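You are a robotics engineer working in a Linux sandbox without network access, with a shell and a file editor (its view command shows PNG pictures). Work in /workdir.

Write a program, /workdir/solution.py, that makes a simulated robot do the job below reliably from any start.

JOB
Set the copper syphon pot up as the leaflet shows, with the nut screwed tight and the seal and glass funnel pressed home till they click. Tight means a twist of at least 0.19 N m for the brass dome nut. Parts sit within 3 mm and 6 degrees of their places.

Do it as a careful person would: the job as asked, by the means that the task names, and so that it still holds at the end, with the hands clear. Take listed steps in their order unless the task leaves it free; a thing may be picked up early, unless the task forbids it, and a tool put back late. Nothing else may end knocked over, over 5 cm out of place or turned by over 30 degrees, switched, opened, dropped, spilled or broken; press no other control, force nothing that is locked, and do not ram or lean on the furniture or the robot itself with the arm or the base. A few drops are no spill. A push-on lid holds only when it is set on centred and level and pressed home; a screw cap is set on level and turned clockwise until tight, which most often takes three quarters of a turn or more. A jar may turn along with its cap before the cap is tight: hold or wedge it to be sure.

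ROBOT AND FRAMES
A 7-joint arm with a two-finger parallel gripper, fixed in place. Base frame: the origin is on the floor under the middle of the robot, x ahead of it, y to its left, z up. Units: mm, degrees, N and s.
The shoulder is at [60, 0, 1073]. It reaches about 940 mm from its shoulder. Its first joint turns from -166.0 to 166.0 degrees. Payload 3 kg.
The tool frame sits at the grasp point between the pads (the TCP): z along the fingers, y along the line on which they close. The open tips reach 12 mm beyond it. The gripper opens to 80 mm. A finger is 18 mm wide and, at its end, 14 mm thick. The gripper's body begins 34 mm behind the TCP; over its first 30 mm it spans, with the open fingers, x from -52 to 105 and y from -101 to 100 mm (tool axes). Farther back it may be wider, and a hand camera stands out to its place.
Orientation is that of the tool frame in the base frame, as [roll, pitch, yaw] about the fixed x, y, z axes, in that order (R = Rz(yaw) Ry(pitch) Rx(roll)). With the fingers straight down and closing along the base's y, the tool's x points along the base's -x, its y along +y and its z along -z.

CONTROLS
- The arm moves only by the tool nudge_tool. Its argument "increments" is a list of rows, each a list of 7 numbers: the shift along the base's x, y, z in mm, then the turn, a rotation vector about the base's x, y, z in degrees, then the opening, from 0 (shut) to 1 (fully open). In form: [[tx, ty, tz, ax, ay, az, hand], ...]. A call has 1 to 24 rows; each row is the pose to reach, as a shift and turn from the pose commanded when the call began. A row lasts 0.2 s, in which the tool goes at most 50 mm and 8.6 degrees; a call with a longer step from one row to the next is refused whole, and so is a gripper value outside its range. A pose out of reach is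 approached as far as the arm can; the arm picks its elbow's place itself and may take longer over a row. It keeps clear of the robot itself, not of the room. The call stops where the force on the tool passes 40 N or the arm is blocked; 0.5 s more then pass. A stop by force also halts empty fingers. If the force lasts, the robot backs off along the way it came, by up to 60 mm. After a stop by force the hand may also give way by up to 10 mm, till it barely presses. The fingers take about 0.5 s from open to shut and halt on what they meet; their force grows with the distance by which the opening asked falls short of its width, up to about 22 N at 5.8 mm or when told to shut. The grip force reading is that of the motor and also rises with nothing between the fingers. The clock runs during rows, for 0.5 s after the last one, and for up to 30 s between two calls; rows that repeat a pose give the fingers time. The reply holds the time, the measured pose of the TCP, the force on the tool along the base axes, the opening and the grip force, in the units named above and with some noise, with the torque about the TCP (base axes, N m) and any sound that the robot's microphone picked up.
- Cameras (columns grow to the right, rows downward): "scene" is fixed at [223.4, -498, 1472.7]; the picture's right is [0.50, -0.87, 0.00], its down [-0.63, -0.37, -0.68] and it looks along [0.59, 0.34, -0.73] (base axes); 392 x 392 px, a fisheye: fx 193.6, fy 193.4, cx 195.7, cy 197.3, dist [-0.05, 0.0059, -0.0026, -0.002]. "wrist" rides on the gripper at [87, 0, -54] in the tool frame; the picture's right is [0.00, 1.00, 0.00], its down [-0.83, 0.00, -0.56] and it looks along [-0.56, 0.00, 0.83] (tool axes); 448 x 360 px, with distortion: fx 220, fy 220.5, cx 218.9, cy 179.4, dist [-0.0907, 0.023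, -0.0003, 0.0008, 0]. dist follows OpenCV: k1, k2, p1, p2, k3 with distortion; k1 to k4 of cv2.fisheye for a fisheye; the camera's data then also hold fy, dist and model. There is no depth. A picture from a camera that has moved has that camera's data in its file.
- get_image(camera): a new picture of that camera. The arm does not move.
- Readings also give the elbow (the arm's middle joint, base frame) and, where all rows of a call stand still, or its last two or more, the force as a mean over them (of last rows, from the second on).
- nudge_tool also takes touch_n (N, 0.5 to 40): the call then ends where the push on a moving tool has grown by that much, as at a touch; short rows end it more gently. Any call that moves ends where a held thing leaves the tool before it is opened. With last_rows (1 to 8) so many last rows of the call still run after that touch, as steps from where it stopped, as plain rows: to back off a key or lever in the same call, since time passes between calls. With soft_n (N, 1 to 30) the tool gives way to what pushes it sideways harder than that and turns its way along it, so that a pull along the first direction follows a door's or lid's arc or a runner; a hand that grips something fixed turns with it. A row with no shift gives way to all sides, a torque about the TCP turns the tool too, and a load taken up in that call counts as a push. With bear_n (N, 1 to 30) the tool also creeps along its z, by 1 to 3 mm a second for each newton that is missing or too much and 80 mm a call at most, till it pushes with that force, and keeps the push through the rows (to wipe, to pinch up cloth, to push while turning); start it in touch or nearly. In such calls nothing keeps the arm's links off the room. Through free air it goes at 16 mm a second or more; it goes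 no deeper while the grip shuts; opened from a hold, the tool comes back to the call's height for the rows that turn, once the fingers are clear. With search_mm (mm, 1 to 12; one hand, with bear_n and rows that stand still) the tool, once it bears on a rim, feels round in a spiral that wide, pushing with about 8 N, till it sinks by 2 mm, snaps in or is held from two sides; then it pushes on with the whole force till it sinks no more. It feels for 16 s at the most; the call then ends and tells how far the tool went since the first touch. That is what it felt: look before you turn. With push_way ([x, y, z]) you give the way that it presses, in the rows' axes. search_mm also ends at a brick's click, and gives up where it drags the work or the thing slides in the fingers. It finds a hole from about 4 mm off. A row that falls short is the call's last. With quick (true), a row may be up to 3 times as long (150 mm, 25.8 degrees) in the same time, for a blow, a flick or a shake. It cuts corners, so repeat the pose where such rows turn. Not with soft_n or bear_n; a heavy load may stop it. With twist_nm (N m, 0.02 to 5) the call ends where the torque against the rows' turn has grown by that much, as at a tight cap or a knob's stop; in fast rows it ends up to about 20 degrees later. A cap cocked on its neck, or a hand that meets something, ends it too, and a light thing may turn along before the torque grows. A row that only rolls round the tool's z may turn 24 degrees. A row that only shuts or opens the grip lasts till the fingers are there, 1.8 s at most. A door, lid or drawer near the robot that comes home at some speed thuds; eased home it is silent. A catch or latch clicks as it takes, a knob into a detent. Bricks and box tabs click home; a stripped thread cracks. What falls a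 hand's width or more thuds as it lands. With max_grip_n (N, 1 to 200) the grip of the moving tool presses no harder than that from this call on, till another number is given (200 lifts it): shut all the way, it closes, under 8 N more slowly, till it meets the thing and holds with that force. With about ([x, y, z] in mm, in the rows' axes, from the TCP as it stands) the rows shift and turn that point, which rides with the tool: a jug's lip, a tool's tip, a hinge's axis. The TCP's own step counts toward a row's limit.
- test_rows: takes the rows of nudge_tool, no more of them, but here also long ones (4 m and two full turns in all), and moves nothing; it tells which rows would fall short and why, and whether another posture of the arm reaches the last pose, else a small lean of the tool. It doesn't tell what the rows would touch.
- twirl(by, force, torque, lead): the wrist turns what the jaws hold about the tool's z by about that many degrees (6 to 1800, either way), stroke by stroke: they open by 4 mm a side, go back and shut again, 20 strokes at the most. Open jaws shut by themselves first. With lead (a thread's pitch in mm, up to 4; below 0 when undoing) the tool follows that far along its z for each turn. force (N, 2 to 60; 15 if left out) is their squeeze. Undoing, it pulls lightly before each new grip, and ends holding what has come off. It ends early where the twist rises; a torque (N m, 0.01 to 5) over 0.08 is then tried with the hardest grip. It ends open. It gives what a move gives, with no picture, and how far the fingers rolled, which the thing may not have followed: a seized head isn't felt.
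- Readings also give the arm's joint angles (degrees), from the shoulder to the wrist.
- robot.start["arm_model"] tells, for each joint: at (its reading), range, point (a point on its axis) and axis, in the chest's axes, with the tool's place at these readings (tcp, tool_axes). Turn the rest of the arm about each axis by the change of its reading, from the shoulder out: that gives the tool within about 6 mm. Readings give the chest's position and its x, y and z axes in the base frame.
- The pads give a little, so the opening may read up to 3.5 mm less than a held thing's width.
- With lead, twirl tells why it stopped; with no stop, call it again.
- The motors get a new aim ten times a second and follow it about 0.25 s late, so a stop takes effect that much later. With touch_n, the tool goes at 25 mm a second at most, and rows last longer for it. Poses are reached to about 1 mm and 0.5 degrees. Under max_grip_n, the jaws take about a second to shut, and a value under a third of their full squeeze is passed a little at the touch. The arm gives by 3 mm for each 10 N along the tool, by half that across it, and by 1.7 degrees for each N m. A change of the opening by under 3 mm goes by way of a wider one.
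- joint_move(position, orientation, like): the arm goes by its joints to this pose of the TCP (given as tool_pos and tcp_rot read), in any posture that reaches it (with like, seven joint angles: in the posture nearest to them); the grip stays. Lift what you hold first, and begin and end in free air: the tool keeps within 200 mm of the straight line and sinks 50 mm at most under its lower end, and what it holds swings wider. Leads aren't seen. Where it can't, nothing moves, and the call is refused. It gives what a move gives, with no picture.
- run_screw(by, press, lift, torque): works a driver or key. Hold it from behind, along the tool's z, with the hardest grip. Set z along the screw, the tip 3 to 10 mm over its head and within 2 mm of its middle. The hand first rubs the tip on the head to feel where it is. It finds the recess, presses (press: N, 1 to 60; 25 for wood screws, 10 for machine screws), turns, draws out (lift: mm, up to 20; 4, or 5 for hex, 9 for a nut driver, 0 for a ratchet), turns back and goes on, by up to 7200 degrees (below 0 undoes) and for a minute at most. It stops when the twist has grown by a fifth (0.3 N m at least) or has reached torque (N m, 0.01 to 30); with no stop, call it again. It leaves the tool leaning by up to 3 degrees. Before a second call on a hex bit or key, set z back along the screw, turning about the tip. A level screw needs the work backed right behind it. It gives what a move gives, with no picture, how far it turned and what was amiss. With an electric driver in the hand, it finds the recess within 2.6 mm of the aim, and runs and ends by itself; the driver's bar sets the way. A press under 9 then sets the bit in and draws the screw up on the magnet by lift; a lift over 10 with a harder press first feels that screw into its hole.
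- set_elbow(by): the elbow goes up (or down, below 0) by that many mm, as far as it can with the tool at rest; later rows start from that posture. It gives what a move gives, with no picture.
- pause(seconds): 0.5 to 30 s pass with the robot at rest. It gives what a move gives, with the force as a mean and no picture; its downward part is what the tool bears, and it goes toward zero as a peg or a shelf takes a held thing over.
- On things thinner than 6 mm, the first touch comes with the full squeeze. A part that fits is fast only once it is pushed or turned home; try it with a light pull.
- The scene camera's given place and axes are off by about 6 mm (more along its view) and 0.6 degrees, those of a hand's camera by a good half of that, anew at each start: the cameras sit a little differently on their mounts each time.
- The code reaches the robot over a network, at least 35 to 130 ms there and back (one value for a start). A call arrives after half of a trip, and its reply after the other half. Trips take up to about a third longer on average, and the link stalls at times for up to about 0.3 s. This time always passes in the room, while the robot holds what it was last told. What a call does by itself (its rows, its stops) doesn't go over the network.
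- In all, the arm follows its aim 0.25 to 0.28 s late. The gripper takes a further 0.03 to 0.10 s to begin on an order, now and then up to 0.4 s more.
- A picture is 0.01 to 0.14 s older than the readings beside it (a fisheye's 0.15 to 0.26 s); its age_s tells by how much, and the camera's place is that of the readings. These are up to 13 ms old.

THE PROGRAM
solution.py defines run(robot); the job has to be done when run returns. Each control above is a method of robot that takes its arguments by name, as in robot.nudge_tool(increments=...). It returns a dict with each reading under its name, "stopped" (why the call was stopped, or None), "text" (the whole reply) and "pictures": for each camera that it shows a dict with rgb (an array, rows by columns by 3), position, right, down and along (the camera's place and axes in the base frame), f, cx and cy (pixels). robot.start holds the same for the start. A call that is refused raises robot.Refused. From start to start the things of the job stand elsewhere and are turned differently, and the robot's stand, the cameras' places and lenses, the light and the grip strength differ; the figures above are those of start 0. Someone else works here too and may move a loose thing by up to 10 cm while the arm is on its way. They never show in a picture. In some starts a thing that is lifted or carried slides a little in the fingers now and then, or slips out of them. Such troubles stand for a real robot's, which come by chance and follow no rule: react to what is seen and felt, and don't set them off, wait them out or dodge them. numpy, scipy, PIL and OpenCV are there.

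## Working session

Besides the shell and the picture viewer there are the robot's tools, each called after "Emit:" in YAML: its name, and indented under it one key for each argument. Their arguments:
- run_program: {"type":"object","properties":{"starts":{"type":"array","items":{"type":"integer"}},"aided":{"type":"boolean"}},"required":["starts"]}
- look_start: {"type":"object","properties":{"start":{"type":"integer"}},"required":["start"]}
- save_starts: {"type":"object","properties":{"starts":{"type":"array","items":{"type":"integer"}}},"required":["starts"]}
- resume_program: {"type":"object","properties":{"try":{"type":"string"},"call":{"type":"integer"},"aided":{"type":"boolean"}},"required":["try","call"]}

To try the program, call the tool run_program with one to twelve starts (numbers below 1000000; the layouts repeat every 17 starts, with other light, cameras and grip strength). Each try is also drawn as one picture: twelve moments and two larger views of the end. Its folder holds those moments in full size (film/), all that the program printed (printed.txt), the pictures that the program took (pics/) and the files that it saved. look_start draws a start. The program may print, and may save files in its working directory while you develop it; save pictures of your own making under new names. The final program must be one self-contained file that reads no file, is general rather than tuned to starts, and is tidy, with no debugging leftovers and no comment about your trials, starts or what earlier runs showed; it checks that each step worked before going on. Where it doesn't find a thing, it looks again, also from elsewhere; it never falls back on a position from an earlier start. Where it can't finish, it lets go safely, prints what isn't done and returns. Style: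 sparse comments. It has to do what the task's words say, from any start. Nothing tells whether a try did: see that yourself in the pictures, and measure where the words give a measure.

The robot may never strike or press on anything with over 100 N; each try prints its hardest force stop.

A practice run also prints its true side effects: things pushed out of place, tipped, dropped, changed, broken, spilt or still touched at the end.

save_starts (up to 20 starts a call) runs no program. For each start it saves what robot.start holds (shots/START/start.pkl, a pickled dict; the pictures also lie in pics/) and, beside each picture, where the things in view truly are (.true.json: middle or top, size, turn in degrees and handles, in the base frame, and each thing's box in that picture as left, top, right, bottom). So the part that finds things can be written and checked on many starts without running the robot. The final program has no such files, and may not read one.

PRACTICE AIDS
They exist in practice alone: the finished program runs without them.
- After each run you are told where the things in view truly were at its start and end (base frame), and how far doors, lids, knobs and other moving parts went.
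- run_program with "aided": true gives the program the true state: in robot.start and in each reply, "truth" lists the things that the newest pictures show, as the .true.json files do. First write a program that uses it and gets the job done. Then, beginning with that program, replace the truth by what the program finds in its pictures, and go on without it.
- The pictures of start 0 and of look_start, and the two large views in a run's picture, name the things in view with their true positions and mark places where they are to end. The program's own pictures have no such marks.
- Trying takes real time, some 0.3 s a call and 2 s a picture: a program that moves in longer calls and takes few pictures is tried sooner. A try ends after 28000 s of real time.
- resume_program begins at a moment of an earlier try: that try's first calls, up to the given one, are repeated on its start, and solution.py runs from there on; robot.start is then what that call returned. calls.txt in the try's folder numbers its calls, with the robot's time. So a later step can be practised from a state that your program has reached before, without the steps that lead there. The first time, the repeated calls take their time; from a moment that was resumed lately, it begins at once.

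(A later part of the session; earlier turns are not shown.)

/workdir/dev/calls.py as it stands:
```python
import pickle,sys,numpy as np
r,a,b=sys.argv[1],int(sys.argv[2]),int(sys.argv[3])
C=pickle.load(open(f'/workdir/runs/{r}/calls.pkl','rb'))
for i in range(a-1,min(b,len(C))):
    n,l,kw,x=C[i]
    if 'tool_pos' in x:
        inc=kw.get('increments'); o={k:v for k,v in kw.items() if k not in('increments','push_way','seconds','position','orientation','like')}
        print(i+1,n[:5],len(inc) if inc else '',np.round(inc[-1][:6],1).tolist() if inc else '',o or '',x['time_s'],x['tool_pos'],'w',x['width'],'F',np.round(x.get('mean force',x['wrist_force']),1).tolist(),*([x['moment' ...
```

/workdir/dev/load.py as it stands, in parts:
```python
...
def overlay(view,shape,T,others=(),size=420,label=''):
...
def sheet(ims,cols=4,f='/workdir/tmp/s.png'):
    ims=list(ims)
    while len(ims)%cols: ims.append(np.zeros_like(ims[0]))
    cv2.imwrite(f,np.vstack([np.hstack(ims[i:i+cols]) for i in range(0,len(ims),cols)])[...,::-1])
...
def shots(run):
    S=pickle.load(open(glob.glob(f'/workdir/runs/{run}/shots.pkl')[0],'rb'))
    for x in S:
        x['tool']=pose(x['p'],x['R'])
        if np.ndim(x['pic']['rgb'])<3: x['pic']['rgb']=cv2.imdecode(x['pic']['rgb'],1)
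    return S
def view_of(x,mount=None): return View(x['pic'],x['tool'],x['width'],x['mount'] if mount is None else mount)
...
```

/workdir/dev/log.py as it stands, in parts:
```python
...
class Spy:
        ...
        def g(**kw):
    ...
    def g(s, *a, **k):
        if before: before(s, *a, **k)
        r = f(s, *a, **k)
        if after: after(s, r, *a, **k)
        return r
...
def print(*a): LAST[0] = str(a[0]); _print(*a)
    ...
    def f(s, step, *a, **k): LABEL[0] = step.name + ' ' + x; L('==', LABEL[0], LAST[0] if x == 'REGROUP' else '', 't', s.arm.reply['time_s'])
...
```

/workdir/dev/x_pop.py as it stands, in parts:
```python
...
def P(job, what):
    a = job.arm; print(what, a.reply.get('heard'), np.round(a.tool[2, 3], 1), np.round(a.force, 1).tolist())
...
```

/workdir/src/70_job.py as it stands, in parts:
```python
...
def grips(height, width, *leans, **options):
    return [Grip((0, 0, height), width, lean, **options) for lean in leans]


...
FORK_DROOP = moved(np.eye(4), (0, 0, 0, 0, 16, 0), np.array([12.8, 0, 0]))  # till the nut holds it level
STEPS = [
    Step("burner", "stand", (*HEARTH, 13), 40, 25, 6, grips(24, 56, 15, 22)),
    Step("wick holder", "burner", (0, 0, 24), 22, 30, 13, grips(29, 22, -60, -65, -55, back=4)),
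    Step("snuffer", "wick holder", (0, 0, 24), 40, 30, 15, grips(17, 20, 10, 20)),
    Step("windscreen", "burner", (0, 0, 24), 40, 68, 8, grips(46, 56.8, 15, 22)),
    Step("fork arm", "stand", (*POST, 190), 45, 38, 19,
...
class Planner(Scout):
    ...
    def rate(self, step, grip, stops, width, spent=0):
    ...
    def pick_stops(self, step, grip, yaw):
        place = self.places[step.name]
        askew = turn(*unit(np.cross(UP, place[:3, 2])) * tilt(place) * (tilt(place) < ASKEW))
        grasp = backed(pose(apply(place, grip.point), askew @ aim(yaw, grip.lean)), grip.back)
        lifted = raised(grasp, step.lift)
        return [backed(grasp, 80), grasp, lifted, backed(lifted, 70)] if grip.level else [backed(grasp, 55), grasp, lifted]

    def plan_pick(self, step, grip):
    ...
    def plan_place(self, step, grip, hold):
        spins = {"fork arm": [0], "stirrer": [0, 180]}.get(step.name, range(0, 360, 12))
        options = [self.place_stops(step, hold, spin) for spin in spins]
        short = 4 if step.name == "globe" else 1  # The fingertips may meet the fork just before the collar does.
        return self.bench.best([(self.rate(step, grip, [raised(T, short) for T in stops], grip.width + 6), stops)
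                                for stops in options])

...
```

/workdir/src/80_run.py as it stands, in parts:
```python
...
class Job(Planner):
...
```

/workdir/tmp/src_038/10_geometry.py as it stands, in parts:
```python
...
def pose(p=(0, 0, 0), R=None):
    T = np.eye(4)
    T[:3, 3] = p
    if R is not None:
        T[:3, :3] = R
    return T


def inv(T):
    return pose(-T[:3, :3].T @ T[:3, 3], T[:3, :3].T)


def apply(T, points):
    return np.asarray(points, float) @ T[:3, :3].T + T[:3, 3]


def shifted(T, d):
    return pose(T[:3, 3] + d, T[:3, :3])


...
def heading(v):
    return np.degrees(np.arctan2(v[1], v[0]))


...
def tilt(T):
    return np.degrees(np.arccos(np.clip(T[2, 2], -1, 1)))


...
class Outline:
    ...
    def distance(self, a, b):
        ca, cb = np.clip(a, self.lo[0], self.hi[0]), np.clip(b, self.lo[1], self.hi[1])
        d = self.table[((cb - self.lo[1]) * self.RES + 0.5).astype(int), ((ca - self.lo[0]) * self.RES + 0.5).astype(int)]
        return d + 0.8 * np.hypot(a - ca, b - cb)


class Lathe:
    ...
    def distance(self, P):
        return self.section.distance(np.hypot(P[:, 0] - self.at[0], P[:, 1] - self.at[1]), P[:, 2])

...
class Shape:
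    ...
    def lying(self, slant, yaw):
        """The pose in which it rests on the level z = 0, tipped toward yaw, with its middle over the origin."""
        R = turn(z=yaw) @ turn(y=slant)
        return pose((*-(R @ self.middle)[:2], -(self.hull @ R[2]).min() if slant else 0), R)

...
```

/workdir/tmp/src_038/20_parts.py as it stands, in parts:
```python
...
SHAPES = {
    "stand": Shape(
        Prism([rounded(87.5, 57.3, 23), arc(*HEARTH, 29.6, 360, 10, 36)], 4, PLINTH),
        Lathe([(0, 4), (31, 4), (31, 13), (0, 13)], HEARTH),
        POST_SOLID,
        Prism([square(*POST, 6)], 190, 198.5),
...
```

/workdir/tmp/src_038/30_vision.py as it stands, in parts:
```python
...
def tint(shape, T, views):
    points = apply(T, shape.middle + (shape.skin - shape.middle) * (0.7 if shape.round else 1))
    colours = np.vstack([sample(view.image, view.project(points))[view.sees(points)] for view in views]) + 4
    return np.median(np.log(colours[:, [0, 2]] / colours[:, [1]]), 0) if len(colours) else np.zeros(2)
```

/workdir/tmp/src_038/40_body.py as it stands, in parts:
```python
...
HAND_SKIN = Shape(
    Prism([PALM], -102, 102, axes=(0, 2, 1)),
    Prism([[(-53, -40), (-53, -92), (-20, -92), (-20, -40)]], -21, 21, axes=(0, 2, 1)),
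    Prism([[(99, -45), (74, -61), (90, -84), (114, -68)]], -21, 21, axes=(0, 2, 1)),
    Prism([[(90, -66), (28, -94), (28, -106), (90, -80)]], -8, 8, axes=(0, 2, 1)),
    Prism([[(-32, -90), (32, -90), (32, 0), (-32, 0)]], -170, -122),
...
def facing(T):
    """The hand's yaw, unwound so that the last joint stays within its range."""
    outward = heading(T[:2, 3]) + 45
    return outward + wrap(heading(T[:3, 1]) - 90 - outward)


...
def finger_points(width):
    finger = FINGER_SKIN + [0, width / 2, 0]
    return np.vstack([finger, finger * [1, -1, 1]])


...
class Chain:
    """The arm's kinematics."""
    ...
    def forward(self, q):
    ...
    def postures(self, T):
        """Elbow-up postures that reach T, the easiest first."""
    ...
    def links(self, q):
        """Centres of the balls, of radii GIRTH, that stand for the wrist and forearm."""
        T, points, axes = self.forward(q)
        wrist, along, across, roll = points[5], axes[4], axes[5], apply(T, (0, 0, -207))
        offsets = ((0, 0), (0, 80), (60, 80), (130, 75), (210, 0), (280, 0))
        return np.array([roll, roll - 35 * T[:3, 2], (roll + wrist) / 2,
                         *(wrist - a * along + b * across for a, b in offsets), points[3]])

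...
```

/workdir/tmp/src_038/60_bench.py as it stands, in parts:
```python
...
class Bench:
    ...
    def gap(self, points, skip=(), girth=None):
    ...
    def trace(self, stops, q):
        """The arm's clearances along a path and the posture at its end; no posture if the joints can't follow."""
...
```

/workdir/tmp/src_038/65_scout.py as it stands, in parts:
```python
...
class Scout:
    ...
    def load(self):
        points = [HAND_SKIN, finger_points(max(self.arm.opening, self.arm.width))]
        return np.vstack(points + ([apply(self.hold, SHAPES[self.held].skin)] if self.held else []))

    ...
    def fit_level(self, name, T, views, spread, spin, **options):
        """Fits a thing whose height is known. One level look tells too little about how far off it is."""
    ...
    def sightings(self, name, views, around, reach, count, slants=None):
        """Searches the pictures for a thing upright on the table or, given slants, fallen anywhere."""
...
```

```bash
cd /workdir; cut -c1-200 runs/043_start9/log.txt | grep -v ' shot\|joint_move\|see \(board\|lid\|seal\|snuffer\|burner\|windscreen\|stand\)' | sed -n '/nut pick/,$p' | head -90
```

```text
[45] == nut pick  t 111.80
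[48] see nut err [1.0, 0.2, 0.0] tilt 0.0/0 q 0.69
[57]    nudge_tool {} [474.3, 423.0, 810.3] F [0.2, 0.2, -0.3] w 0.30 stopped in row 6: the held thing left the tool; the commanded pose is   
[57] == nut REGROUP nut: it slipped out of the fingers t 132.00
[58] SEEK stand
[64] see nut err [-2.2, -2.4, 0.0] tilt 0.0/0 q 0.57
[64] SEEK nut
[70] see nut NONE q 
[70] sight nut 0 0.69 t72 h-141 [-3,-3,1]; 0.61 t90 h-180 [-5,-3,2]; 0.58 t0 h0 [-1,-2,0]; 0.51 t180 h0 [-3,-3,0]; 0.32 t72 h60 [61,-20,1]
[77] judge nut 0 0.60 t1 h19 [0,0,0]; 0.56 t10 h-146 [0,0,0]; 0.54 t23 h-149 [0,0,0]; 0.53 t0 h0 [0,0,0]; 0.42 t85 h46 [2,1,-1]
[77] == nut pick  t 193.00
[87] see nut err [0.5, -0.3, 0.5] tilt 1.4/0 q 0.69
[97] picked 25.40 lean 30 yaw 33.40 q 0.29
[97] == nut set_down  t 255.20
[100]    nudge_tool {'touch_n': 2.5} [471.9, 421.6, 769.4] F [-0.5, -0.3, -0.1] w 25.40 stopped in row 10: the force on the tool changed by as much as was ask  
[108] judge nut 0 0.61 t4 h30 [0,0,1]; 0.57 t0 h0 [0,0,0]; 0.48 t74 h-70 [0,-2,0]; 0.48 t74 h-70 [0,-2,0]; 0.46 t82 h-74 [0,-2,-1]
[108] == nut pick  t 280.00
[111] see nut err [0.1, -0.3, 0.5] tilt 4.4/0 q 0.72
[118] picked 25.40 lean 30 yaw 33.29 q 0.23
[118] == nut set_down  t 313.60
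[121]    nudge_tool {'touch_n': 2.5} [471.7, 421.7, 769.0] F [-0.2, 0.0, -0.6] w 25.40 stopped in row 10: the force on the tool changed by as much as was ask  
[129] judge nut 0 0.59 t3 h9 [1,0,0]; 0.58 t0 h0 [1,0,0]; 0.48 t34 h-135 [0,0,0]; 0.47 t71 h-70 [0,-2,0]; 0.44 t82 h-75 [1,-1,-1]
[129] == nut pick  t 337.30
[133] see nut err [1.0, 0.1, 0.3] tilt 2.7/0 q 0.67
[146] picked 24.90 lean 30 yaw 15.40 q 0.24
[146] == nut set_down  t 388.90
[149]    nudge_tool {'touch_n': 2.5} [473.2, 422.4, 769.8] F [-0.5, -0.4, 1.0] w 24.90 stopped in row 10: the force on the tool changed by as much as was ask  
[161] judge nut 0 0.53 t7 h49 [0,0,1]; 0.49 t2 h-113 [0,0,0]; 0.47 t27 h-137 [0,-1,0]; 0.42 t0 h0 [1,0,0]; 0.41 t82 h-134 [-1,-1,-1]
[161] == nut pick  t 437.40
[164] see nut err [-0.1, -0.1, 0.7] tilt 6.8/0 q 0.71
[173] picked 24.90 lean 30 yaw 39.80 q 0.32
[173] == nut set_down  t 471.90
[176]    nudge_tool {'touch_n': 2.5} [471.5, 422.3, 770.3] F [0.1, 1.1, 0.5] w 24.90 stopped in row 10: the force on the tool changed by as much as was ask  
[184] judge nut 0 0.62 t4 h36 [0,0,0]; 0.59 t6 h27 [0,0,0]; 0.58 t0 h0 [0,0,0]; 0.45 t81 h-73 [0,-2,-1]; 0.45 t81 h-73 [0,-2,-1]
[184] == nut pick  t 495.50
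[191] see nut err [0.7, 0.1, 0.4] tilt 4.2/0 q 0.71
[199] picked 24.80 lean 30 yaw 39.83 q 0.29
[199] == nut set_down  t 549.00
[206]    nudge_tool {'touch_n': 2.5} [471.2, 421.0, 769.8] F [-1.0, -0.8, -0.1] w 25.20 stopped in row 10: the force on the tool changed by as much as was ask  
[218] judge nut 0 0.61 t4 h18 [1,1,1]; 0.56 t0 h0 [1,1,0]; 0.50 t71 h-70 [1,-1,0]; 0.50 t71 h-70 [1,-1,0]; 0.48 t77 h-72 [0,-1,0]
[218] == nut REGROUP nut: it will not stand up t 625.80
[219] SEEK stand
[226] see nut err [-1.8, -1.3, 0.5] tilt 3.8/0 q 0.60
[226] SEEK nut
[232] see nut NONE q 
[232] sight nut 0 0.66 t0 h0 [-1,-1,0]; 0.62 t72 h-120 [-3,-2,1]; 0.59 t90 h161 [-5,-1,2]; 0.49 t180 h0 [-3,-2,0]; 0.30 t72 h22 [2,29,1]
[241] judge nut 0 0.57 t2 h29 [1,0,0]; 0.57 t0 h0 [1,1,0]; 0.56 t4 h-5 [1,0,1]; 0.48 t28 h-138 [0,0,0]; 0.42 t82 h-74 [1,-2,0]
[241] == nut pick  t 699.80
[249] see nut err [0.9, 0.6, 0.5] tilt 1.9/0 q 0.72
[258] picked 25.00 lean 30 yaw 33.60 q 0.31
[258] == nut set_down  t 759.60
[262]    nudge_tool {'touch_n': 2.5} [471.6, 421.9, 768.6] F [-0.9, 0.0, -0.9] w 25.00 stopped in row 10: the force on the tool changed by as much as was ask  
[270] judge nut 0 0.65 t3 h36 [0,0,0]; 0.62 t0 h0 [0,0,0]; 0.61 t3 h-18 [0,0,1]; 0.49 t74 h-147 [-1,-1,-1]; 0.49 t74 h-147 [-1,-1,-1]
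[270] == nut pick  t 782.80
[273] see nut err [0.2, -0.2, 0.5] tilt 3.1/0 q 0.75
[283] picked 25.10 lean 30 yaw 39.93 q 0.32
[283] == nut set_down  t 825.70
[286]    nudge_tool {'touch_n': 2.5} [471.0, 421.1, 769.0] F [-0.6, -0.2, 0.1] w 25.10 stopped in row 10: the force on the tool changed by as much as was ask  
[294] judge nut 0 0.68 t4 h42 [0,0,0]; 0.66 t2 h1 [0,0,0]; 0.66 t0 h0 [1,0,0]; 0.52 t73 h-75 [1,-2,-1]; 0.52 t73 h-75 [1,-2,-1]
[294] == nut pick  t 847.20
[297] see nut err [1.0, 0.0, 0.5] tilt 3.7/0 q 0.74
[309] picked 25.20 lean 30 yaw 40.01 q 0.32
[309] == nut set_down  t 883.90
[312]    nudge_tool {'touch_n': 2.5} [470.8, 421.6, 769.1] F [0.1, -0.6, -0.8] w 25.20 stopped in row 10: the force on the tool changed by as much as was ask  
[320] judge nut 0 0.69 t4 h43 [0,0,0]; 0.67 t3 h17 [0,0,1]; 0.66 t0 h0 [0,0,0]; 0.50 t80 h-76 [0,-2,-1]; 0.49 t73 h-146 [-1,-1,-1]
[320] == nut pick  t 906.00
[328] see nut err [-0.0, -0.5, 0.5] tilt 4.1/0 q 0.73
[335] picked 25.00 lean 30 yaw 39.60 q 0.24
[335] == nut set_down  t 952.20
[342]    nudge_tool {'touch_n': 2.5} [472.0, 421.0, 770.1] F [-0.3, -0.1, -0.2] w 25.00 stopped in row 10: the force on the tool changed by as much as was ask  
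[354] judge nut 0 0.69 t4 h44 [0,-1,1]; 0.67 t3 h7 [0,-1,1]; 0.65 t0 h0 [0,0,0]; 0.52 t71 h-147 [-2,-1,0]; 0.52 t71 h-147 [-2,-1,0]
[354] == nut pick  t 1035.90
[357] see nut err [0.1, -0.2, 0.5] tilt 4.4/0 q 0.74
[363] picked 24.80 lean 30 yaw 45.29 q 0.25
[363] == nut set_down  t 1066.70
[366]    nudge_tool {'touch_n': 2.5} [471.1, 420.9, 769.5] F [-0.3, -0.5, 0.3] w 24.80 stopped in row 10: the force on the tool changed by as much as was ask  
[377] judge nut 0 0.66 t4 h42 [0,0,1]; 0.65 t4 h3 [0,0,1]; 0.63 t0 h0 [0,0,0]; 0.49 t80 h-75 [0,-2,-1]; 0.48 t73 h-146 [-1,-1,-1]
[377] == nut REGROUP nut: it will not stand up t 1111.20
[378] SEEK stand
[384] see nut err [-2.3, -2.6, 0.5] tilt 4.4/0 q 0.60
[384] SEEK nut
[390] see nut NONE q 
[390] sight nut 0 0.66 t72 h-120 [-4,-3,1]; 0.62 t0 h0 [-2,-2,0]; 0.61 t90 h160 [-6,-2,2]; 0.52 t180 h0 [-4,-3,0]; 0.35 t90 h121 [-10,-9,2]
[396] judge nut 0 0.63 t3 h48 [0,-1,1]; 0.57 t0 h0 [0,0,0]; 0.47 t74 h-146 [-1,-1,0]; 0.47 t74 h-146 [-1,-1,0]; 0.45 t79 h-148 [-1,-1,-1]
[396] == nut pick  t 1175.70
[399] see nut err [-0.6, -0.9, 0.8] tilt 3.4/0 q 0.73
[412] picked 24.90 lean 30 yaw 45.72 q 0.21
[412] == nut set_down  t 1212.60
[415]    nudge_tool {'touch_n': 2.5} [471.5, 421.6, 769.7] F [-1.0, 0.1, -0.7] w 24.90 stopped in row 10: the force on the tool changed by as much as was ask  
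[423] judge nut 0 0.68 t4 h37 [0,0,1]; 0.68 t6 h50 [0,0,1]; 0.59 t0 h0 [0,0,0]; 0.53 t79 h-75 [0,-2,-1]; 0.48 t71 h-147 [-1,-1,0]
```

```bash
cd /workdir; cat dev/t_back.py | head -30; cat > dev/t_x.py <<'E'
exec(open('/workdir/dev/load.py').read())
class R: pass
def job_at(run,k):
    S=shots(run); st=pickle.load(open('/workdir/shots/0/start.pkl','rb'))
    r=R(); r.start=st; r.Refused=Exception
    j=Job(r); j.places.update(S[k]['places']); j.arm.mount=S[k]['mount']; return j,S
if __name__=='__main__':
    j,S=job_at('043_start59',26)
    V=[view_of(S[k]) for k in (25,26)]
    t=S[26]['truth']['nut']; mid=np.array(t['centre']); print(t)
    sh=SHAPES['nut']; ims=[]
    for sl in (0,180):
        fits=j.sightings('nut',V,mid,22,2,[sl])
        for q,T in fits: print(sl,q,apply(T,sh.middle)-mid,tint(sh,T,V), j.fit_level('nut',T,V,1,1)[1])
        T=shifted(sh.lying(sl,0),np.r_[mid[:2],750]); T,q=j.fit_level('nut',T,V,2,1); print('from truth',q,apply(T,sh.middle)-mid,tint(sh,T,V))
        ims+=[overlay(v,sh,T,size=320,label=f'{sl} {q:.2f}') for v in V]
    sheet(ims,4)
E
python3 dev/t_x.py
```

```text
exec(open('/workdir/dev/lay.py').read())
for s in map(int,sys.argv[1:]):
    t=time.time(); j=Job(Fake(s)); j.places.update(layout(s)); W=j.places; arm=j.arm; out=[]
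    arm.tool=pose((480,470,1120),aim(235)); arm.joints=ch.solve(arm.tool,np.array([55,13,-8,94,2,73,-188.]),30)
    def go(*stops,**k):
        q=j.bench.trace([arm.tool,*stops],arm.joints)[1]
        if q is None: raise Trouble('go')
        arm.tool,arm.joints=stops[-1],q
    def swing(q): arm.joints=q; arm.tool=ch.forward(q)[0]
    arm.go,arm.swing=go,swing; arm.settle=lambda T,*a:go(T); arm.feel=lambda *a:False
    try:
        for st in STEPS:
            m,g,stops=j.plan(st); arm.opening=arm.width=g.wide; j.travel(*stops); go(*stops[1:]); out.append(f'{st.name[:3]}')
            j.origin=j.as_gripped(st,g,stops[1]); j.grip=g
            j.hold=inv(stops[1])@j.origin; j.held=st.name; del W[st.name]; arm.opening=arm.width=g.width
            m,stops=j.plan_place(st,g,j.hold); j.travel(*stops)
            keep=arm.tool,arm.joints; j.let_go=lambda p:None
            try: j.put_back(st)
            except Trouble as e: out.append(f'NOBACK({e})')
            arm.tool,arm.joints=keep
            go(*stops[1:]); j.held=None; W[st.name]=j.seat(st)
            keep=arm.tool,arm.joints; j.grip=None; arm.opening=arm.width=min(80,g.width+8)
            j.withdraw()
            if arm.tool is keep[0]: out.append('NOPERCH')
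            arm.tool,arm.joints=keep
    except Trouble as e: out.append(f'FAIL {st.name} {e}')
    print(s,f'{time.time()-t:.0f}s',*out,flush=True)
{'name': 'brass dome nut', 'centre': [425.0, 521.0, 761.0], 'size': [26.0, 26.0, 22.0], 'yaw': 62.0, 'tilt': 180, 'foot_top_z': [750.0, 772.0]}
0 0.22043453765389498 [ 3.63 -4.03  0.  ] [ 0.47 -1.07] 0.35080018759857406
0 0.07447641381313631 [2.41 3.49 0.  ] [ 0.49 -1.2 ] 0.45917442489043814
0 0.00568530851965898 [24.07 -5.06 18.  ] [ 0.33 -0.24] 0.1984355286141829
from truth 0.23070956656791317 [ 0.17 -0.35  0.  ] [ 0.58 -1.48]
180 0.18002991611503236 [11.   23.28  0.  ] [ 0.4  -0.69] 0.17819517474370353
180 0.009903716558821602 [ 0.34 -0.41  0.  ] [ 0.52 -1.33] 0.5215057081623948
180 0.0046291029510439384 [22.24 -8.51 18.  ] [ 0.33 -0.25] 0.15109338871608569
from truth 0.5213336625993084 [ 0.33 -0.41  0.  ] [ 0.52 -1.32]
```

View /workdir/tmp/s.png

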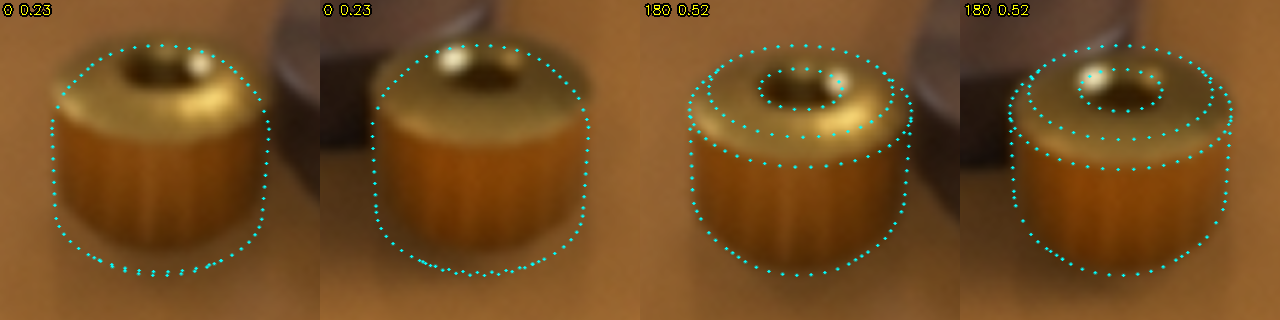

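```bash
cd /workdir; ls dev; cat > dev/t_x2.py <<'E'
exec(open('/workdir/dev/t_x.py').read().split("if __name__")[0])
S=shots('043_start9')
ks=[i for i,x in enumerate(S) if x['name']=='nut pick'][:4]; print(ks,[S[k]['call'] for k in ks])
st=STEPS[5]
for k in ks:
    j,_=job_at('043_start9',k); P=j.places
    print(k,'nut',P['nut'][:3,3],tilt(P['nut']),'stand',P['stand'][:3,3],heading(P['stand'][:3,0]),'fork',P['fork arm'][:3,3],tilt(P['fork arm']))
    for T in (P['nut'],pose(np.r_[P['nut'][:2,3],750])):
        P['nut']=T
        m,stops=j.plan_pick(st,st.grips[0]); print('  pick',m, stops and facing(stops[1]), stops and j.plan_place(st,st.grips[0],inv(stops[1])@T)[0])
E
python3 dev/t_x2.py; grep -n 'stand' runs/043_start9/log.txt | grep 'see stand\|follow' | cut -c1-120 | head -20
```

```text
ba.py
base.py
build.sh
calls.py
drop.py
e1.py
e2.py
e3.py
e4.py
e5.py
e6.py
ed.py
forkyaw.py
geo.py
globey.py
kin.py
lay.py
load.py
log.py
p.sh
rect.py
shapes.py
show.py
slide2.py
slides.py
stir.py
sum.py
t_back.py
t_col.py
t_corner.py
t_fork.py
t_judge.py
t_plan.py
t_scan.py
t_stir.py
t_stock.py
t_tilt.py
t_turn.py
t_x.py
tune.py
unused.py
x1.py
x2.py
x3.py
x4.py
x5.py
x6.py
x_pop.py
x_stir.py
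[10, 11, 18, 19] [47, 55, 86, 95]
10 nut [472.79 422.76 750.  ] 0.0 stand [535.64 493.2  750.  ] -45.180904666393516 fork [494.35 534.95 940.  ] 8.537736462515939e-07
  pick 14.21049631137586 39.6771443841356 17.905863792241178
  pick 14.21049631137586 39.6771443841356 17.905863792241178
30:[39] follow stand err [0.6, -0.1, 2.6] tilt 0.0/0 yaw -45.2/-45.0 q 0.73
36:[45] follow stand err [0.6, 0.2, 2.6] tilt 0.0/0 yaw -45.2/-45.0 q 0.70
54:[64] see stand err [0.3, -0.5, 2.6] tilt 0.0/0 yaw -45.1/-45.0 q 0.73
146:[226] see stand err [5.0, 4.8, 2.6] tilt 0.0/0 yaw -44.8/-52.0 q 0.46
239:[384] see stand err [0.1, 0.3, 2.6] tilt 0.0/0 yaw -51.5/-52.0 q 0.66
316:[522] see stand err [-0.2, 0.2, 2.6] tilt 0.0/0 yaw -52.1/-52.0 q 0.69
400:[672] see stand err [-0.1, 0.0, 2.6] tilt 0.0/0 yaw -52.1/-52.0 q 0.70Traceback (most recent call last):
  File "/workdir/dev/t_x2.py", line 7, in <module>
    print(k,'nut',P['nut'][:3,3],tilt(P['nut']),'stand',P['stand'][:3,3],heading(P['stand'][:3,0]),'fork',P['fork arm'][:3,3],tilt(P['fork arm']))
                  ~^^^^^^^
KeyError: 'nut'
```

```bash
cd /workdir; sed -i "s/if x\['name'\]=='nut pick'\]/if x['name']=='nut pick' and 'nut' in x['places']]/" dev/t_x2.py; python3 dev/t_x2.py; cat dev/t_judge.py; python3 dev/calls.py 043_start9 76 100 m | cut -c1-200
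```

```text
[10, 18, 22, 26] [47, 86, 110, 132]
10 nut [472.79 422.76 750.  ] 0.0 stand [535.64 493.2  750.  ] -45.180904666393516 fork [494.35 534.95 940.  ] 8.537736462515939e-07
  pick 14.21049631137586 39.6771443841356 17.905863792241178
  pick 14.21049631137586 39.6771443841356 17.905863792241178
18 nut [475.19 422.63 750.45] 1.363166696107122 stand [535.28 492.47 750.  ] -45.10515486429639 fork [493.94 534.16 940.  ] 2.091309789151873e-06
  pick -99.0 None None
  pick 12.054997419665396 33.50176961895801 17.975756161012303
22 nut [472.28 422.21 750.54] 4.353603883431192 stand [535.28 492.47 750.  ] -45.10515486429639 fork [493.94 534.16 940.  ] 2.091309789151873e-06
  pick -99.0 None None
  pick 14.256469463363358 39.674965161257504 17.907707749833687
26 nut [473.07 422.97 750.32] 2.6587235038989516 stand [535.28 492.47 750.  ] -45.10515486429639 fork [493.94 534.16 940.  ] 2.091309789151873e-06
  pick -99.0 None None
  pick 13.377106226160771 39.67125733025837 17.907633593213703
exec(open('dev/lay.py').read())
import re
for run in sys.argv[1:]:
  for d in sorted(glob.glob(f'runs/{run}*')):
    r=d.split('/')[1]; S=shots(r); seq=[]
    for l in open(d+'/log.txt'):
        if ' shot ' in l: seq.append(int(l.split()[-1]))
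        m=re.search(r'\] judge (.*?) (\d+|None) ([\d.]+) t(\d+)',l)
        if m:
            n=m[1]; x=S[seq[-1]]; j=job_at(r,seq[-1]); mid=apply(x['places'][n],SHAPES[n].middle)
            ks=[k for k in seq[-3:] if norm(S[k]['places'][n]-x['places'][n]).max()<1e-6]
            t=time.time(); f=j.judge(n,[view_of(S[k]) for k in ks],mid); tr=x['truth'][n]
            print(r[-2:],ks,n,tr['tilt'],'was',m[3],m[4],'|','; '.join(f"{q:.2f} t{tilt(T):.0f} h{heading(T[:3,2]):.0f} {norm(apply(T,SHAPES[n].middle)-tr['centre']):.0f}" for q,T in f[:5]),f'{time.time()-t:.1f}s',flush=True)
76 pause    193.0 [472.1, 419.1, 828.8] w 80.1 F [-0.0, 0.1, 0.0] [0.0, 0.01, 0.0] [-180.0, 0.1, 19.7] [18.0, 32.0, 27.0, 118.0, -24.0, 36.0, -138.0]  
78 nudge 22 [-96.2, -97.8, 263.2, 0.0, 0.0, 0.0]  228.1 [375.2, 322.3, 1092.1] w 43.9 F [-0.6, 0.4, -0.1] [0.02, -0.01, 0.01] [179.9, 0.2, 19.6] [12.0, -20.0, 31.0, 134.0, 11.0, 64.0, -163.0]  
79 nudge 1 [7.3, 5.7, -0.1, 0.1, -0.1, 0.1]  228.9 [381.8, 327.6, 1091.9] w 43.9 F [0.5, 0.4, 0.0] [-0.01, 0.0, -0.02] [-180.0, 0.1, 19.7] [12.0, -19.0, 31.0, 133.0, 11.0, 64.0, -163.0]  
80 joint    230.7 [414.6, 359.6, 1080.5] w 43.9 F [0.2, -0.8, 0.4] [0.03, 0.01, 0.02] [176.9, -5.6, -11.9] [6.0, -10.0, 40.0, 126.0, 0.0, 61.0, -123.0]  
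81 joint    232.4 [443.2, 398.1, 1076.7] w 43.9 F [-0.5, -0.6, 0.6] [-0.01, -0.03, -0.02] [-176.3, -9.8, -44.0] [4.0, -2.0, 44.0, 120.0, -10.0, 58.0, -82.0]  
82 joint    234.1 [471.2, 438.5, 1086.6] w 43.9 F [0.5, 0.5, 0.3] [0.01, -0.04, 0.0] [-166.1, -3.7, -76.9] [-5.0, 7.0, 56.0, 114.0, -21.0, 55.0, -42.0]  
83 joint    235.9 [501.8, 474.3, 1114.7] w 43.9 F [0.9, 0.7, 0.4] [-0.02, 0.02, -0.01] [-164.7, 12.8, -108.5] [-11.0, 16.0, 65.0, 107.0, -31.0, 52.0, -2.0]  
84 joint    237.6 [538.4, 496.3, 1165.4] w 43.9 F [-0.8, -0.2, 0.3] [-0.02, -0.01, 0.04] [179.5, 28.6, -146.8] [-16.0, 23.0, 73.0, 101.0, -41.0, 49.0, 38.0]  
85 nudge 13 [-86.3, -89.4, -348.2, -0.0, -0.1, 0.1]  241.1 [452.7, 407.7, 817.1] w 43.9 F [0.2, 0.1, -0.3] [0.01, 0.03, 0.03] [179.6, 28.6, -146.6] [1.0, 35.0, 39.0, 126.0, -105.0, 20.0, 96.0]  
86 pause    242.5 [452.8, 407.6, 817.2] w 43.9 F [-0.2, 0.0, -0.3] [-0.01, 0.01, -0.01] [179.6, 28.6, -146.6] [1.0, 35.0, 39.0, 126.0, -105.0, 20.0, 96.0]  
88 nudge 2 [-0.4, -0.5, 0.0, 0.0, -0.1, -0.1]  243.7 [451.7, 406.7, 817.4] w 43.9 F [0.8, 1.1, -0.3] [-0.04, -0.02, -0.01] [179.6, 28.6, -146.6] [1.0, 35.0, 39.0, 126.0, -105.0, 19.0, 96.0]  
89 nudge 2 [0.3, 0.1, -0.1, 0.0, -0.1, -0.1]  244.7 [451.7, 406.7, 817.4] w 43.9 F [-0.5, -0.7, -1.0] [0.0, -0.01, 0.0] [179.6, 28.6, -146.6] [1.0, 35.0, 39.0, 126.0, -105.0, 19.0, 96.0]  
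90 nudge 2 [0.3, 0.1, -0.1, 0.0, -0.1, -0.1]  245.7 [452.7, 406.6, 817.0] w 43.9 F [-0.9, -0.5, -0.5] [-0.01, -0.03, -0.01] [180.0, 29.0, -146.5] [1.0, 35.0, 39.0, 126.0, -106.0, 20.0, 97.0]  
91 nudge 2 [-0.3, 0.1, 0.1, 0.1, 0.5, 0.0]  246.7 [452.7, 406.8, 817.2] w 43.9 F [-0.1, 0.1, 1.2] [-0.02, -0.02, -0.01] [179.6, 28.6, -147.1] [1.0, 35.0, 39.0, 126.0, -105.0, 20.0, 97.0]  
92 nudge 11 [20.1, 14.0, -45.6, 0.0, -0.1, 0.4] {'touch_n': 4} 249.5 [471.6, 420.0, 771.1] w 43.9 F [-1.1, 0.0, 0.1] [-0.01, -0.01, -0.03] [179.4, 28.7, -146.4] [3.0, 45.0, 36.0, 119.0, -111.0, 21.0, 
93 nudge 2 [2.2, 1.5, -1.9, -0.2, -0.1, -0.4]  250.5 [474.3, 421.6, 769.3] w 43.9 F [0.3, 0.4, -0.4] [-0.02, -0.01, 0.02] [179.4, 28.7, -146.9] [4.0, 45.0, 36.0, 118.0, -111.0, 22.0, 98.0]  
94 nudge 3 [0.0, 0.0, 0.0, 0.0, 0.0, 0.0]  251.9 [474.4, 421.6, 769.4] w 25.4 F [0.2, -0.2, 0.2] [-0.01, -0.03, 0.02] [179.4, 28.7, -146.9] [4.0, 45.0, 36.0, 118.0, -111.0, 22.0, 98.0]  
95 pause    253.2 [474.4, 421.6, 769.4] w 25.4 F [0.2, -0.3, 0.2] [-0.03, -0.01, 0.01] [179.4, 28.7, -146.9] [4.0, 45.0, 36.0, 118.0, -111.0, 22.0, 98.0]  
97 nudge 6 [-0.4, 0.0, 44.6, -0.2, -0.1, 0.1]  255.2 [473.6, 422.2, 814.4] w 25.4 F [0.6, 0.0, -0.5] [-0.02, -0.04, 0.0] [179.8, 28.5, -146.7] [2.0, 38.0, 38.0, 122.0, -101.0, 20.0, 91.0]  
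98 nudge 2 [-2.1, -0.6, -0.5, 0.9, -1.2, 6.6]  260.8 [471.8, 421.7, 813.3] w 25.4 F [-0.6, -0.1, 0.7] [-0.04, 0.0, 0.01] [179.7, 30.3, -140.1] [1.0, 39.0, 38.0, 121.0, -108.0, 16.0, 91.0]  
99 nudge 7 [-0.3, -0.1, -26.0, -0.2, 0.2, -0.1]  262.8 [471.6, 422.1, 787.2] w 25.4 F [-0.4, -0.7, -0.7] [0.0, 0.01, -0.03] [-179.9, 30.0, -139.9] [2.0, 43.0, 37.0, 119.0, -112.0, 18.0, 93.0]  
100 nudge 10 [-0.1, -0.5, -19.3, 0.2, 0.2, -0.1] {'touch_n': 2.5} 265.7 [471.9, 421.6, 769.4] w 25.4 F [-0.5, -0.3, -0.1] [0.01, 0.04, 0.01] [179.3, 29.9, -140.3] [2.0, 46.0, 37.0, 118.0, -116.0, 18.0
```

```bash
cd /workdir; cat > dev/t_x3.py <<'E'
exec(open('/workdir/dev/t_x.py').read().split("if __name__")[0])
st=STEPS[5]; g=st.grips[0]
j,_=job_at('043_start9',18); P=j.places
print(P['nut'])
for T in (P['nut'],pose(np.r_[P['nut'][:2,3],750])):
    P['nut']=T
    for yaw in range(-66,240,12):
        s=j.pick_stops(st,g,yaw); f=apply(s[1],finger_points(g.wide))
        print(yaw,round(j.rate(st,g,s,g.wide),1),round(j.bench.gap(f,['nut']),1),round(j.bench.gap(apply(s[1],HAND_SKIN),['nut']),1),next(j.bench.postures(s),None) is not None, end=' | ')
    print()
E
python3 dev/t_x3.py; sed -n 58,120p src/40_body.py
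```

```text
[[  1.     0.     0.02 475.19]
 [ -0.     1.     0.01 422.63]
 [ -0.02  -0.01   1.   750.45]
 [  0.     0.     0.     1.  ]]
-66 -99.0 -2.5 7.6 False | -54 -99.0 -2.5 7.8 False | -42 -99.0 -2.0 7.6 False | -30 -99.0 -2.8 -2.8 False | -18 -99.0 -2.0 -4.5 False | -6 -99.0 0.5 -2.8 False | 6 -99.0 3.0 -6.8 False | 18 6.0 3.2 6.5 False | 30 7.3 3.1 7.8 False | 42 7.4 2.9 7.7 False | 54 7.4 2.8 7.6 False | 66 7.0 2.7 7.5 False | 78 3.7 2.6 7.7 False | 90 -99.0 2.1 5.9 False | 102 -99.0 -1.0 5.9 False | 114 -99.0 -2.5 5.8 False | 126 -99.0 -2.5 5.8 False | 138 -99.0 -2.0 5.8 False | 150 -99.0 -2.8 -2.8 False | 162 -99.0 -2.0 -4.0 False | 174 -99.0 0.5 -3.2 False | 186 -99.0 3.0 -6.8 False | 198 1.9 3.2 6.5 False | 210 4.2 3.1 7.8 False | 222 4.2 2.9 7.7 False | 234 4.2 2.8 7.6 False | 
-66 -99.0 -2.2 12.2 True | -54 -99.0 -2.2 12.0 True | -42 -99.0 -1.8 12.2 True | -30 -99.0 -2.5 -3.8 True | -18 -99.0 -1.8 -2.5 True | -6 -99.0 0.8 -2.2 True | 6 -99.0 3.0 -6.2 True | 18 8.8 3.0 9.2 True | 30 11.8 3.0 12.0 True | 42 12.2 3.0 12.2 True | 54 11.8 3.0 12.0 True | 66 11.7 3.0 12.1 True | 78 6.0 3.0 8.4 True | 90 -99.0 2.5 5.0 True | 102 -99.0 -0.8 5.0 True | 114 -99.0 -2.2 5.0 True | 126 -99.0 -2.2 5.0 True | 138 -99.0 -1.8 5.0 True | 150 -99.0 -2.5 -3.8 True | 162 -99.0 -1.8 -3.0 True | 174 -99.0 0.8 -2.0 True | 186 -99.0 3.0 -6.2 True | 198 6.1 3.0 9.2 True | 210 8.8 3.0 12.2 True | 222 8.4 3.0 12.0 True | 234 8.9 3.0 12.2 True | 
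    GIRTH = np.array([35, 35, 50, 55, 52, 42, 35, 57, 57, 70])

    def __init__(self, start):
        model, chest = start["arm_model"], pose(start["chest position"], np.array(start["chest axes"]).T)
        self.zero, self.range = np.array(model["at"]), np.array(model["range"])
        self.points, self.axes = apply(chest, model["point"]), unit(model["axis"]) @ chest[:3, :3].T
        self.tool = chest @ pose(model["tcp"], Rotation.from_matrix(np.array(model["tool_axes"]).T).as_matrix())
        self.shoulder = self.points[0]

    def forward(self, q):
        R, t, points, axes = np.eye(3), np.zeros(3), [], []
        for point, axis, angle in zip(self.points, self.axes, np.radians(q - self.zero)):
            points.append(R @ point + t)
            axes.append(R @ axis)
            R = R @ cv2.Rodrigues(axis * angle)[0]
            t = points[-1] - R @ point
        return pose(t, R) @ self.tool, np.array(points), np.array(axes)

    def solve(self, T, q, rounds=6):
        """The joint angles for T that lie nearest to q, or None."""
        for _ in range(rounds):
            X, points, axes = self.forward(q)
            miss = np.r_[T[:3, 3] - X[:3, 3], 200 * np.radians(rotvec(T[:3, :3] @ X[:3, :3].T))]
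            if norm(miss) < 0.7:
                return q
            J = np.vstack([np.cross(axes, X[:3, 3] - points).T, 200 * axes.T])
            change = np.degrees(J.T @ np.linalg.solve(J @ J.T + 30 * np.eye(6), miss))
            q = q + change * min(1, 20 / abs(change).max())
        return None

    def slack(self, q):
        return min((q - self.range[:, 0]).min(), (self.range[:, 1] - q).min(), q[3] - 40, abs(q[5]) - 5)

    def postures(self, T):
        """Elbow-up postures that reach T, the easiest first."""
        found, outward = [], heading(T[:3, 3] - self.shoulder)
        for elbow, forearm in itertools.product((0, 30, -30, 55, -55), (0, 130, -130)):
            roll = wrap(outward - facing(T) - forearm + 45) - 45
            q = self.solve(T, np.array([outward - 0.85 * elbow, 40, elbow, 90, forearm, 45, roll]), 30)
            if q is not None:
                q[4], q[6] = wrap(q[4]), wrap(q[6] + 45) - 45
                if self.slack(q) > 4:
                    found.append(q)
        return sorted(found, key=lambda q: abs(q[2]) + 0.3 * abs(q[4]))

    def links(self, q):
        """Centres of the balls, of radii GIRTH, that stand for the wrist and forearm."""
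        T, points, axes = self.forward(q)
        wrist, along, across, roll = points[5], axes[4], axes[5], apply(T, (0, 0, -207))
        offsets = ((0, 0), (0, 80), (60, 80), (130, 75), (210, 0), (280, 0))
        return np.array([roll, roll - 35 * T[:3, 2], (roll + wrist) / 2,
                         *(wrist - a * along + b * across for a, b in offsets), points[3]])

    def stretch(self, T):
        """How far the wrist is from the shoulder with the tool at T."""
        d = apply(T, (0, 0, -207)) - self.shoulder
        along = d @ T[:3, 2]
        return np.hypot(np.sqrt(d @ d - along ** 2) - 88, along)
```

```bash
cd /workdir; cat > dev/t_x3.py <<'E'
exec(open('/workdir/dev/t_x.py').read().split("if __name__")[0])
st=STEPS[5]; g=st.grips[0]
j,S=job_at('043_start9',18); P=j.places
for T in (P['nut'],pose(np.r_[P['nut'][:2,3],750])):
    P['nut']=T; s=j.pick_stops(st,g,40)
    print([round(j.bench.trace(s,q)[0].min(),1) for q in j.arm.chain.postures(s[0])])
last=None
for k,x in enumerate(S[:50]):
    t=x['truth'].get('stand'); f=x['truth'].get('fork arm')
    cur=(t['centre'],t['yaw'],f['centre'],f['yaw'])
    if cur!=last: print(k,x['call'],x['name'],cur,t['name'] in x['fresh'])
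    last=cur
E
python3 dev/t_x3.py
```

```text
[np.float64(17.7), np.float64(17.7), np.float64(17.7), np.float64(17.7), np.float64(17.7), np.float64(17.7), np.float64(17.7), np.float64(17.6), np.float64(17.7), np.float64(17.6), np.float64(17.7), np.float64(17.6), np.float64(17.7), np.float64(17.6), np.float64(17.7)]
[np.float64(21.4), np.float64(21.4), np.float64(21.4), np.float64(21.4), np.float64(21.4), np.float64(21.4), np.float64(21.4), np.float64(21.3), np.float64(21.4), np.float64(21.3), np.float64(21.4), np.float64(21.3), np.float64(21.4), np.float64(21.3), np.float64(21.4)]
0 3  ([535.0, 493.0, 854.0], -45.0, [339.0, 605.0, 754.0], -58.0) False
7 34 fork arm pick ([535.0, 493.0, 854.0], -45.0, [340.0, 606.0, 755.0], -58.0) True
8 38 fork arm place ([535.0, 493.0, 854.0], -45.0, [523.0, 503.0, 980.0], -45.0) True
9 44 fork arm place ([535.0, 493.0, 854.0], -45.0, [524.0, 504.0, 936.0], -45.0) True
18 86 nut pick ([532.0, 482.0, 854.0], -52.0, [522.0, 494.0, 939.0], -54.0) True
27 144 nut pick ([532.0, 482.0, 854.0], -52.0, [522.0, 494.0, 936.0], -52.0) True
```

```bash
cd /workdir; cat > dev/t_x3.py <<'E'
exec(open('/workdir/dev/t_x.py').read().split("if __name__")[0])
j,S=job_at('043_start9',18); P=j.places
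C=pickle.load(open('runs/043_start9/calls.pkl','rb'))
j.arm.chain=ch=j.bench.chain
F=P['fork arm']
for c in (76,86,94):
    x=C[c-1][3]; q=np.array(x['joint angles']); T=ch.forward(q)[0]; print(c,T[:3,3],x['tool_pos'])
    Tt=pose(x['tool_pos'],Rotation.from_euler('xyz',x['tcp_rot'],degrees=True).as_matrix())
    Ls=ch.links(q)
    for n,pl in (('fork arm',F),('fork arm',F@FORK_DROOP),('stand',P['stand'])):
        print('  ',n,SHAPES[n].distance(apply(inv(pl),Ls))-Chain.GIRTH,'hand',SHAPES[n].distance(apply(inv(pl),apply(Tt,HAND_SKIN))).min())
    print(Ls.round())
E
python3 dev/t_x3.py; ls runs/043_start9/film; python3 dev/calls.py 043_start9 70 77 m
```

```text
76 [472.01 418.84 828.42] [472.1, 419.1, 828.8]
   fork arm [ 67.39  98.26  72.92  95.78 130.68 190.61 248.35 286.71 350.64 435.92] hand 15.707760349323848
   fork arm [ 83.61 115.61  88.09 106.6  128.74 188.25 255.72 299.14 365.62 452.22] hand 2.2885149575319557
   stand [ 78.03  95.55  93.05 118.91 123.31 175.18 232.31 270.18 323.99 407.  ] hand 17.454863016841635
[[ 472.  419. 1035.]
 [ 472.  419. 1070.]
 [ 451.  380. 1036.]
 [ 430.  342. 1036.]
 [ 360.  380. 1036.]
 [ 343.  349. 1084.]
 [ 328.  311. 1141.]
 [ 372.  234. 1206.]
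 [ 353.  198. 1263.]
 [ 265.  107. 1303.]]
86 [452.85 407.33 816.7 ] [452.8, 407.6, 817.2]
   fork arm [132.86 157.85 112.31 123.05 173.98 215.78 267.13 287.65 349.7  442.72] hand 71.72467159983623
   fork arm [145.68 166.75 118.78 130.99 177.72 224.78 280.97 307.33 371.43 457.06] hand 64.08369822093127
   stand [142.18 161.35 140.42 153.72 201.01 241.38 287.26 290.61 341.29 425.24] hand 72.18000092055202
[[ 371.  352.  998.]
 [ 357.  343. 1029.]
 [ 398.  318. 1001.]
 [ 426.  284. 1003.]
 [ 372.  238.  964.]
 [ 362.  207. 1015.]
 [ 354.  174. 1076.]
 [ 391.  176. 1180.]
 [ 380.  140. 1239.]
 [ 294.   55. 1294.]]
94 [474.34 421.53 768.76] [474.4, 421.6, 769.4]
   fork arm [102.29 120.6   84.36  93.9  153.55 186.93 230.48 241.61 302.19 396.12] hand 76.76766456672935
   fork arm [105.03 129.82  85.27  98.14 152.43 191.54 241.72 262.52 325.56 417.96] hand 68.40587910168227
   stand [118.25 133.45 118.59 133.31 176.14 220.26 261.3  259.82 308.79 390.84] hand 44.70691417621672
[[ 392.  365.  950.]
 [ 378.  356.  981.]
 [ 421.  332.  953.]
 [ 449.  299.  955.]
 [ 397.  251.  917.]
 [ 389.  219.  968.]
 [ 384.  185. 1028.]
 [ 422.  187. 1131.]
 [ 413.  150. 1190.]
 [ 328.   66. 1248.]]
00_0s.png
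01_37s.png
02_107s.png
03_178s.png
04_302s.png
05_459s.png
06_685s.png
07_983s.png
08_1376s.png
09_1629s.png
10_1950s.png
11_2237s.png
71 nudge 12 [102.1, -30.4, -251.5, -0.0, 0.1, 58.2]  178.1 [471.2, 420.7, 828.4] w 80.1 F [-0.3, 0.7, 0.5] [0.0, -0.01, -0.01] [179.7, 0.0, -140.3] [42.0, 28.0, 4.0, 119.0, -3.0, 33.0, 8.0]  
72 pause    179.5 [471.1, 420.7, 828.7] w 80.1 F [-0.1, -0.0, 0.1] [0.0, 0.01, 0.04] [179.7, 0.1, -140.3] [42.0, 28.0, 4.0, 119.0, -3.0, 33.0, 8.0]  
74 nudge 22 [-90.6, -93.4, 0.0, -0.1, -0.2, 83.8]  186.8 [381.6, 327.0, 827.6] w 80.1 F [0.2, -0.1, -1.2] [0.03, 0.0, 0.0] [180.0, 0.0, -56.1] [24.0, 14.0, 19.0, 145.0, -12.0, 22.0, -70.0]  
75 nudge 21 [90.2, 92.7, 0.7, 0.0, -0.0, 76.1]  191.6 [472.2, 419.1, 828.8] w 80.1 F [-0.3, 0.2, 0.2] [0.03, 0.0, 0.01] [179.9, 0.2, 19.7] [18.0, 32.0, 27.0, 118.0, -24.0, 36.0, -138.0]  
76 pause    193.0 [472.1, 419.1, 828.8] w 80.1 F [-0.0, 0.1, 0.0] [0.0, 0.01, 0.0] [-180.0, 0.1, 19.7] [18.0, 32.0, 27.0, 118.0, -24.0, 36.0, -138.0]  
```

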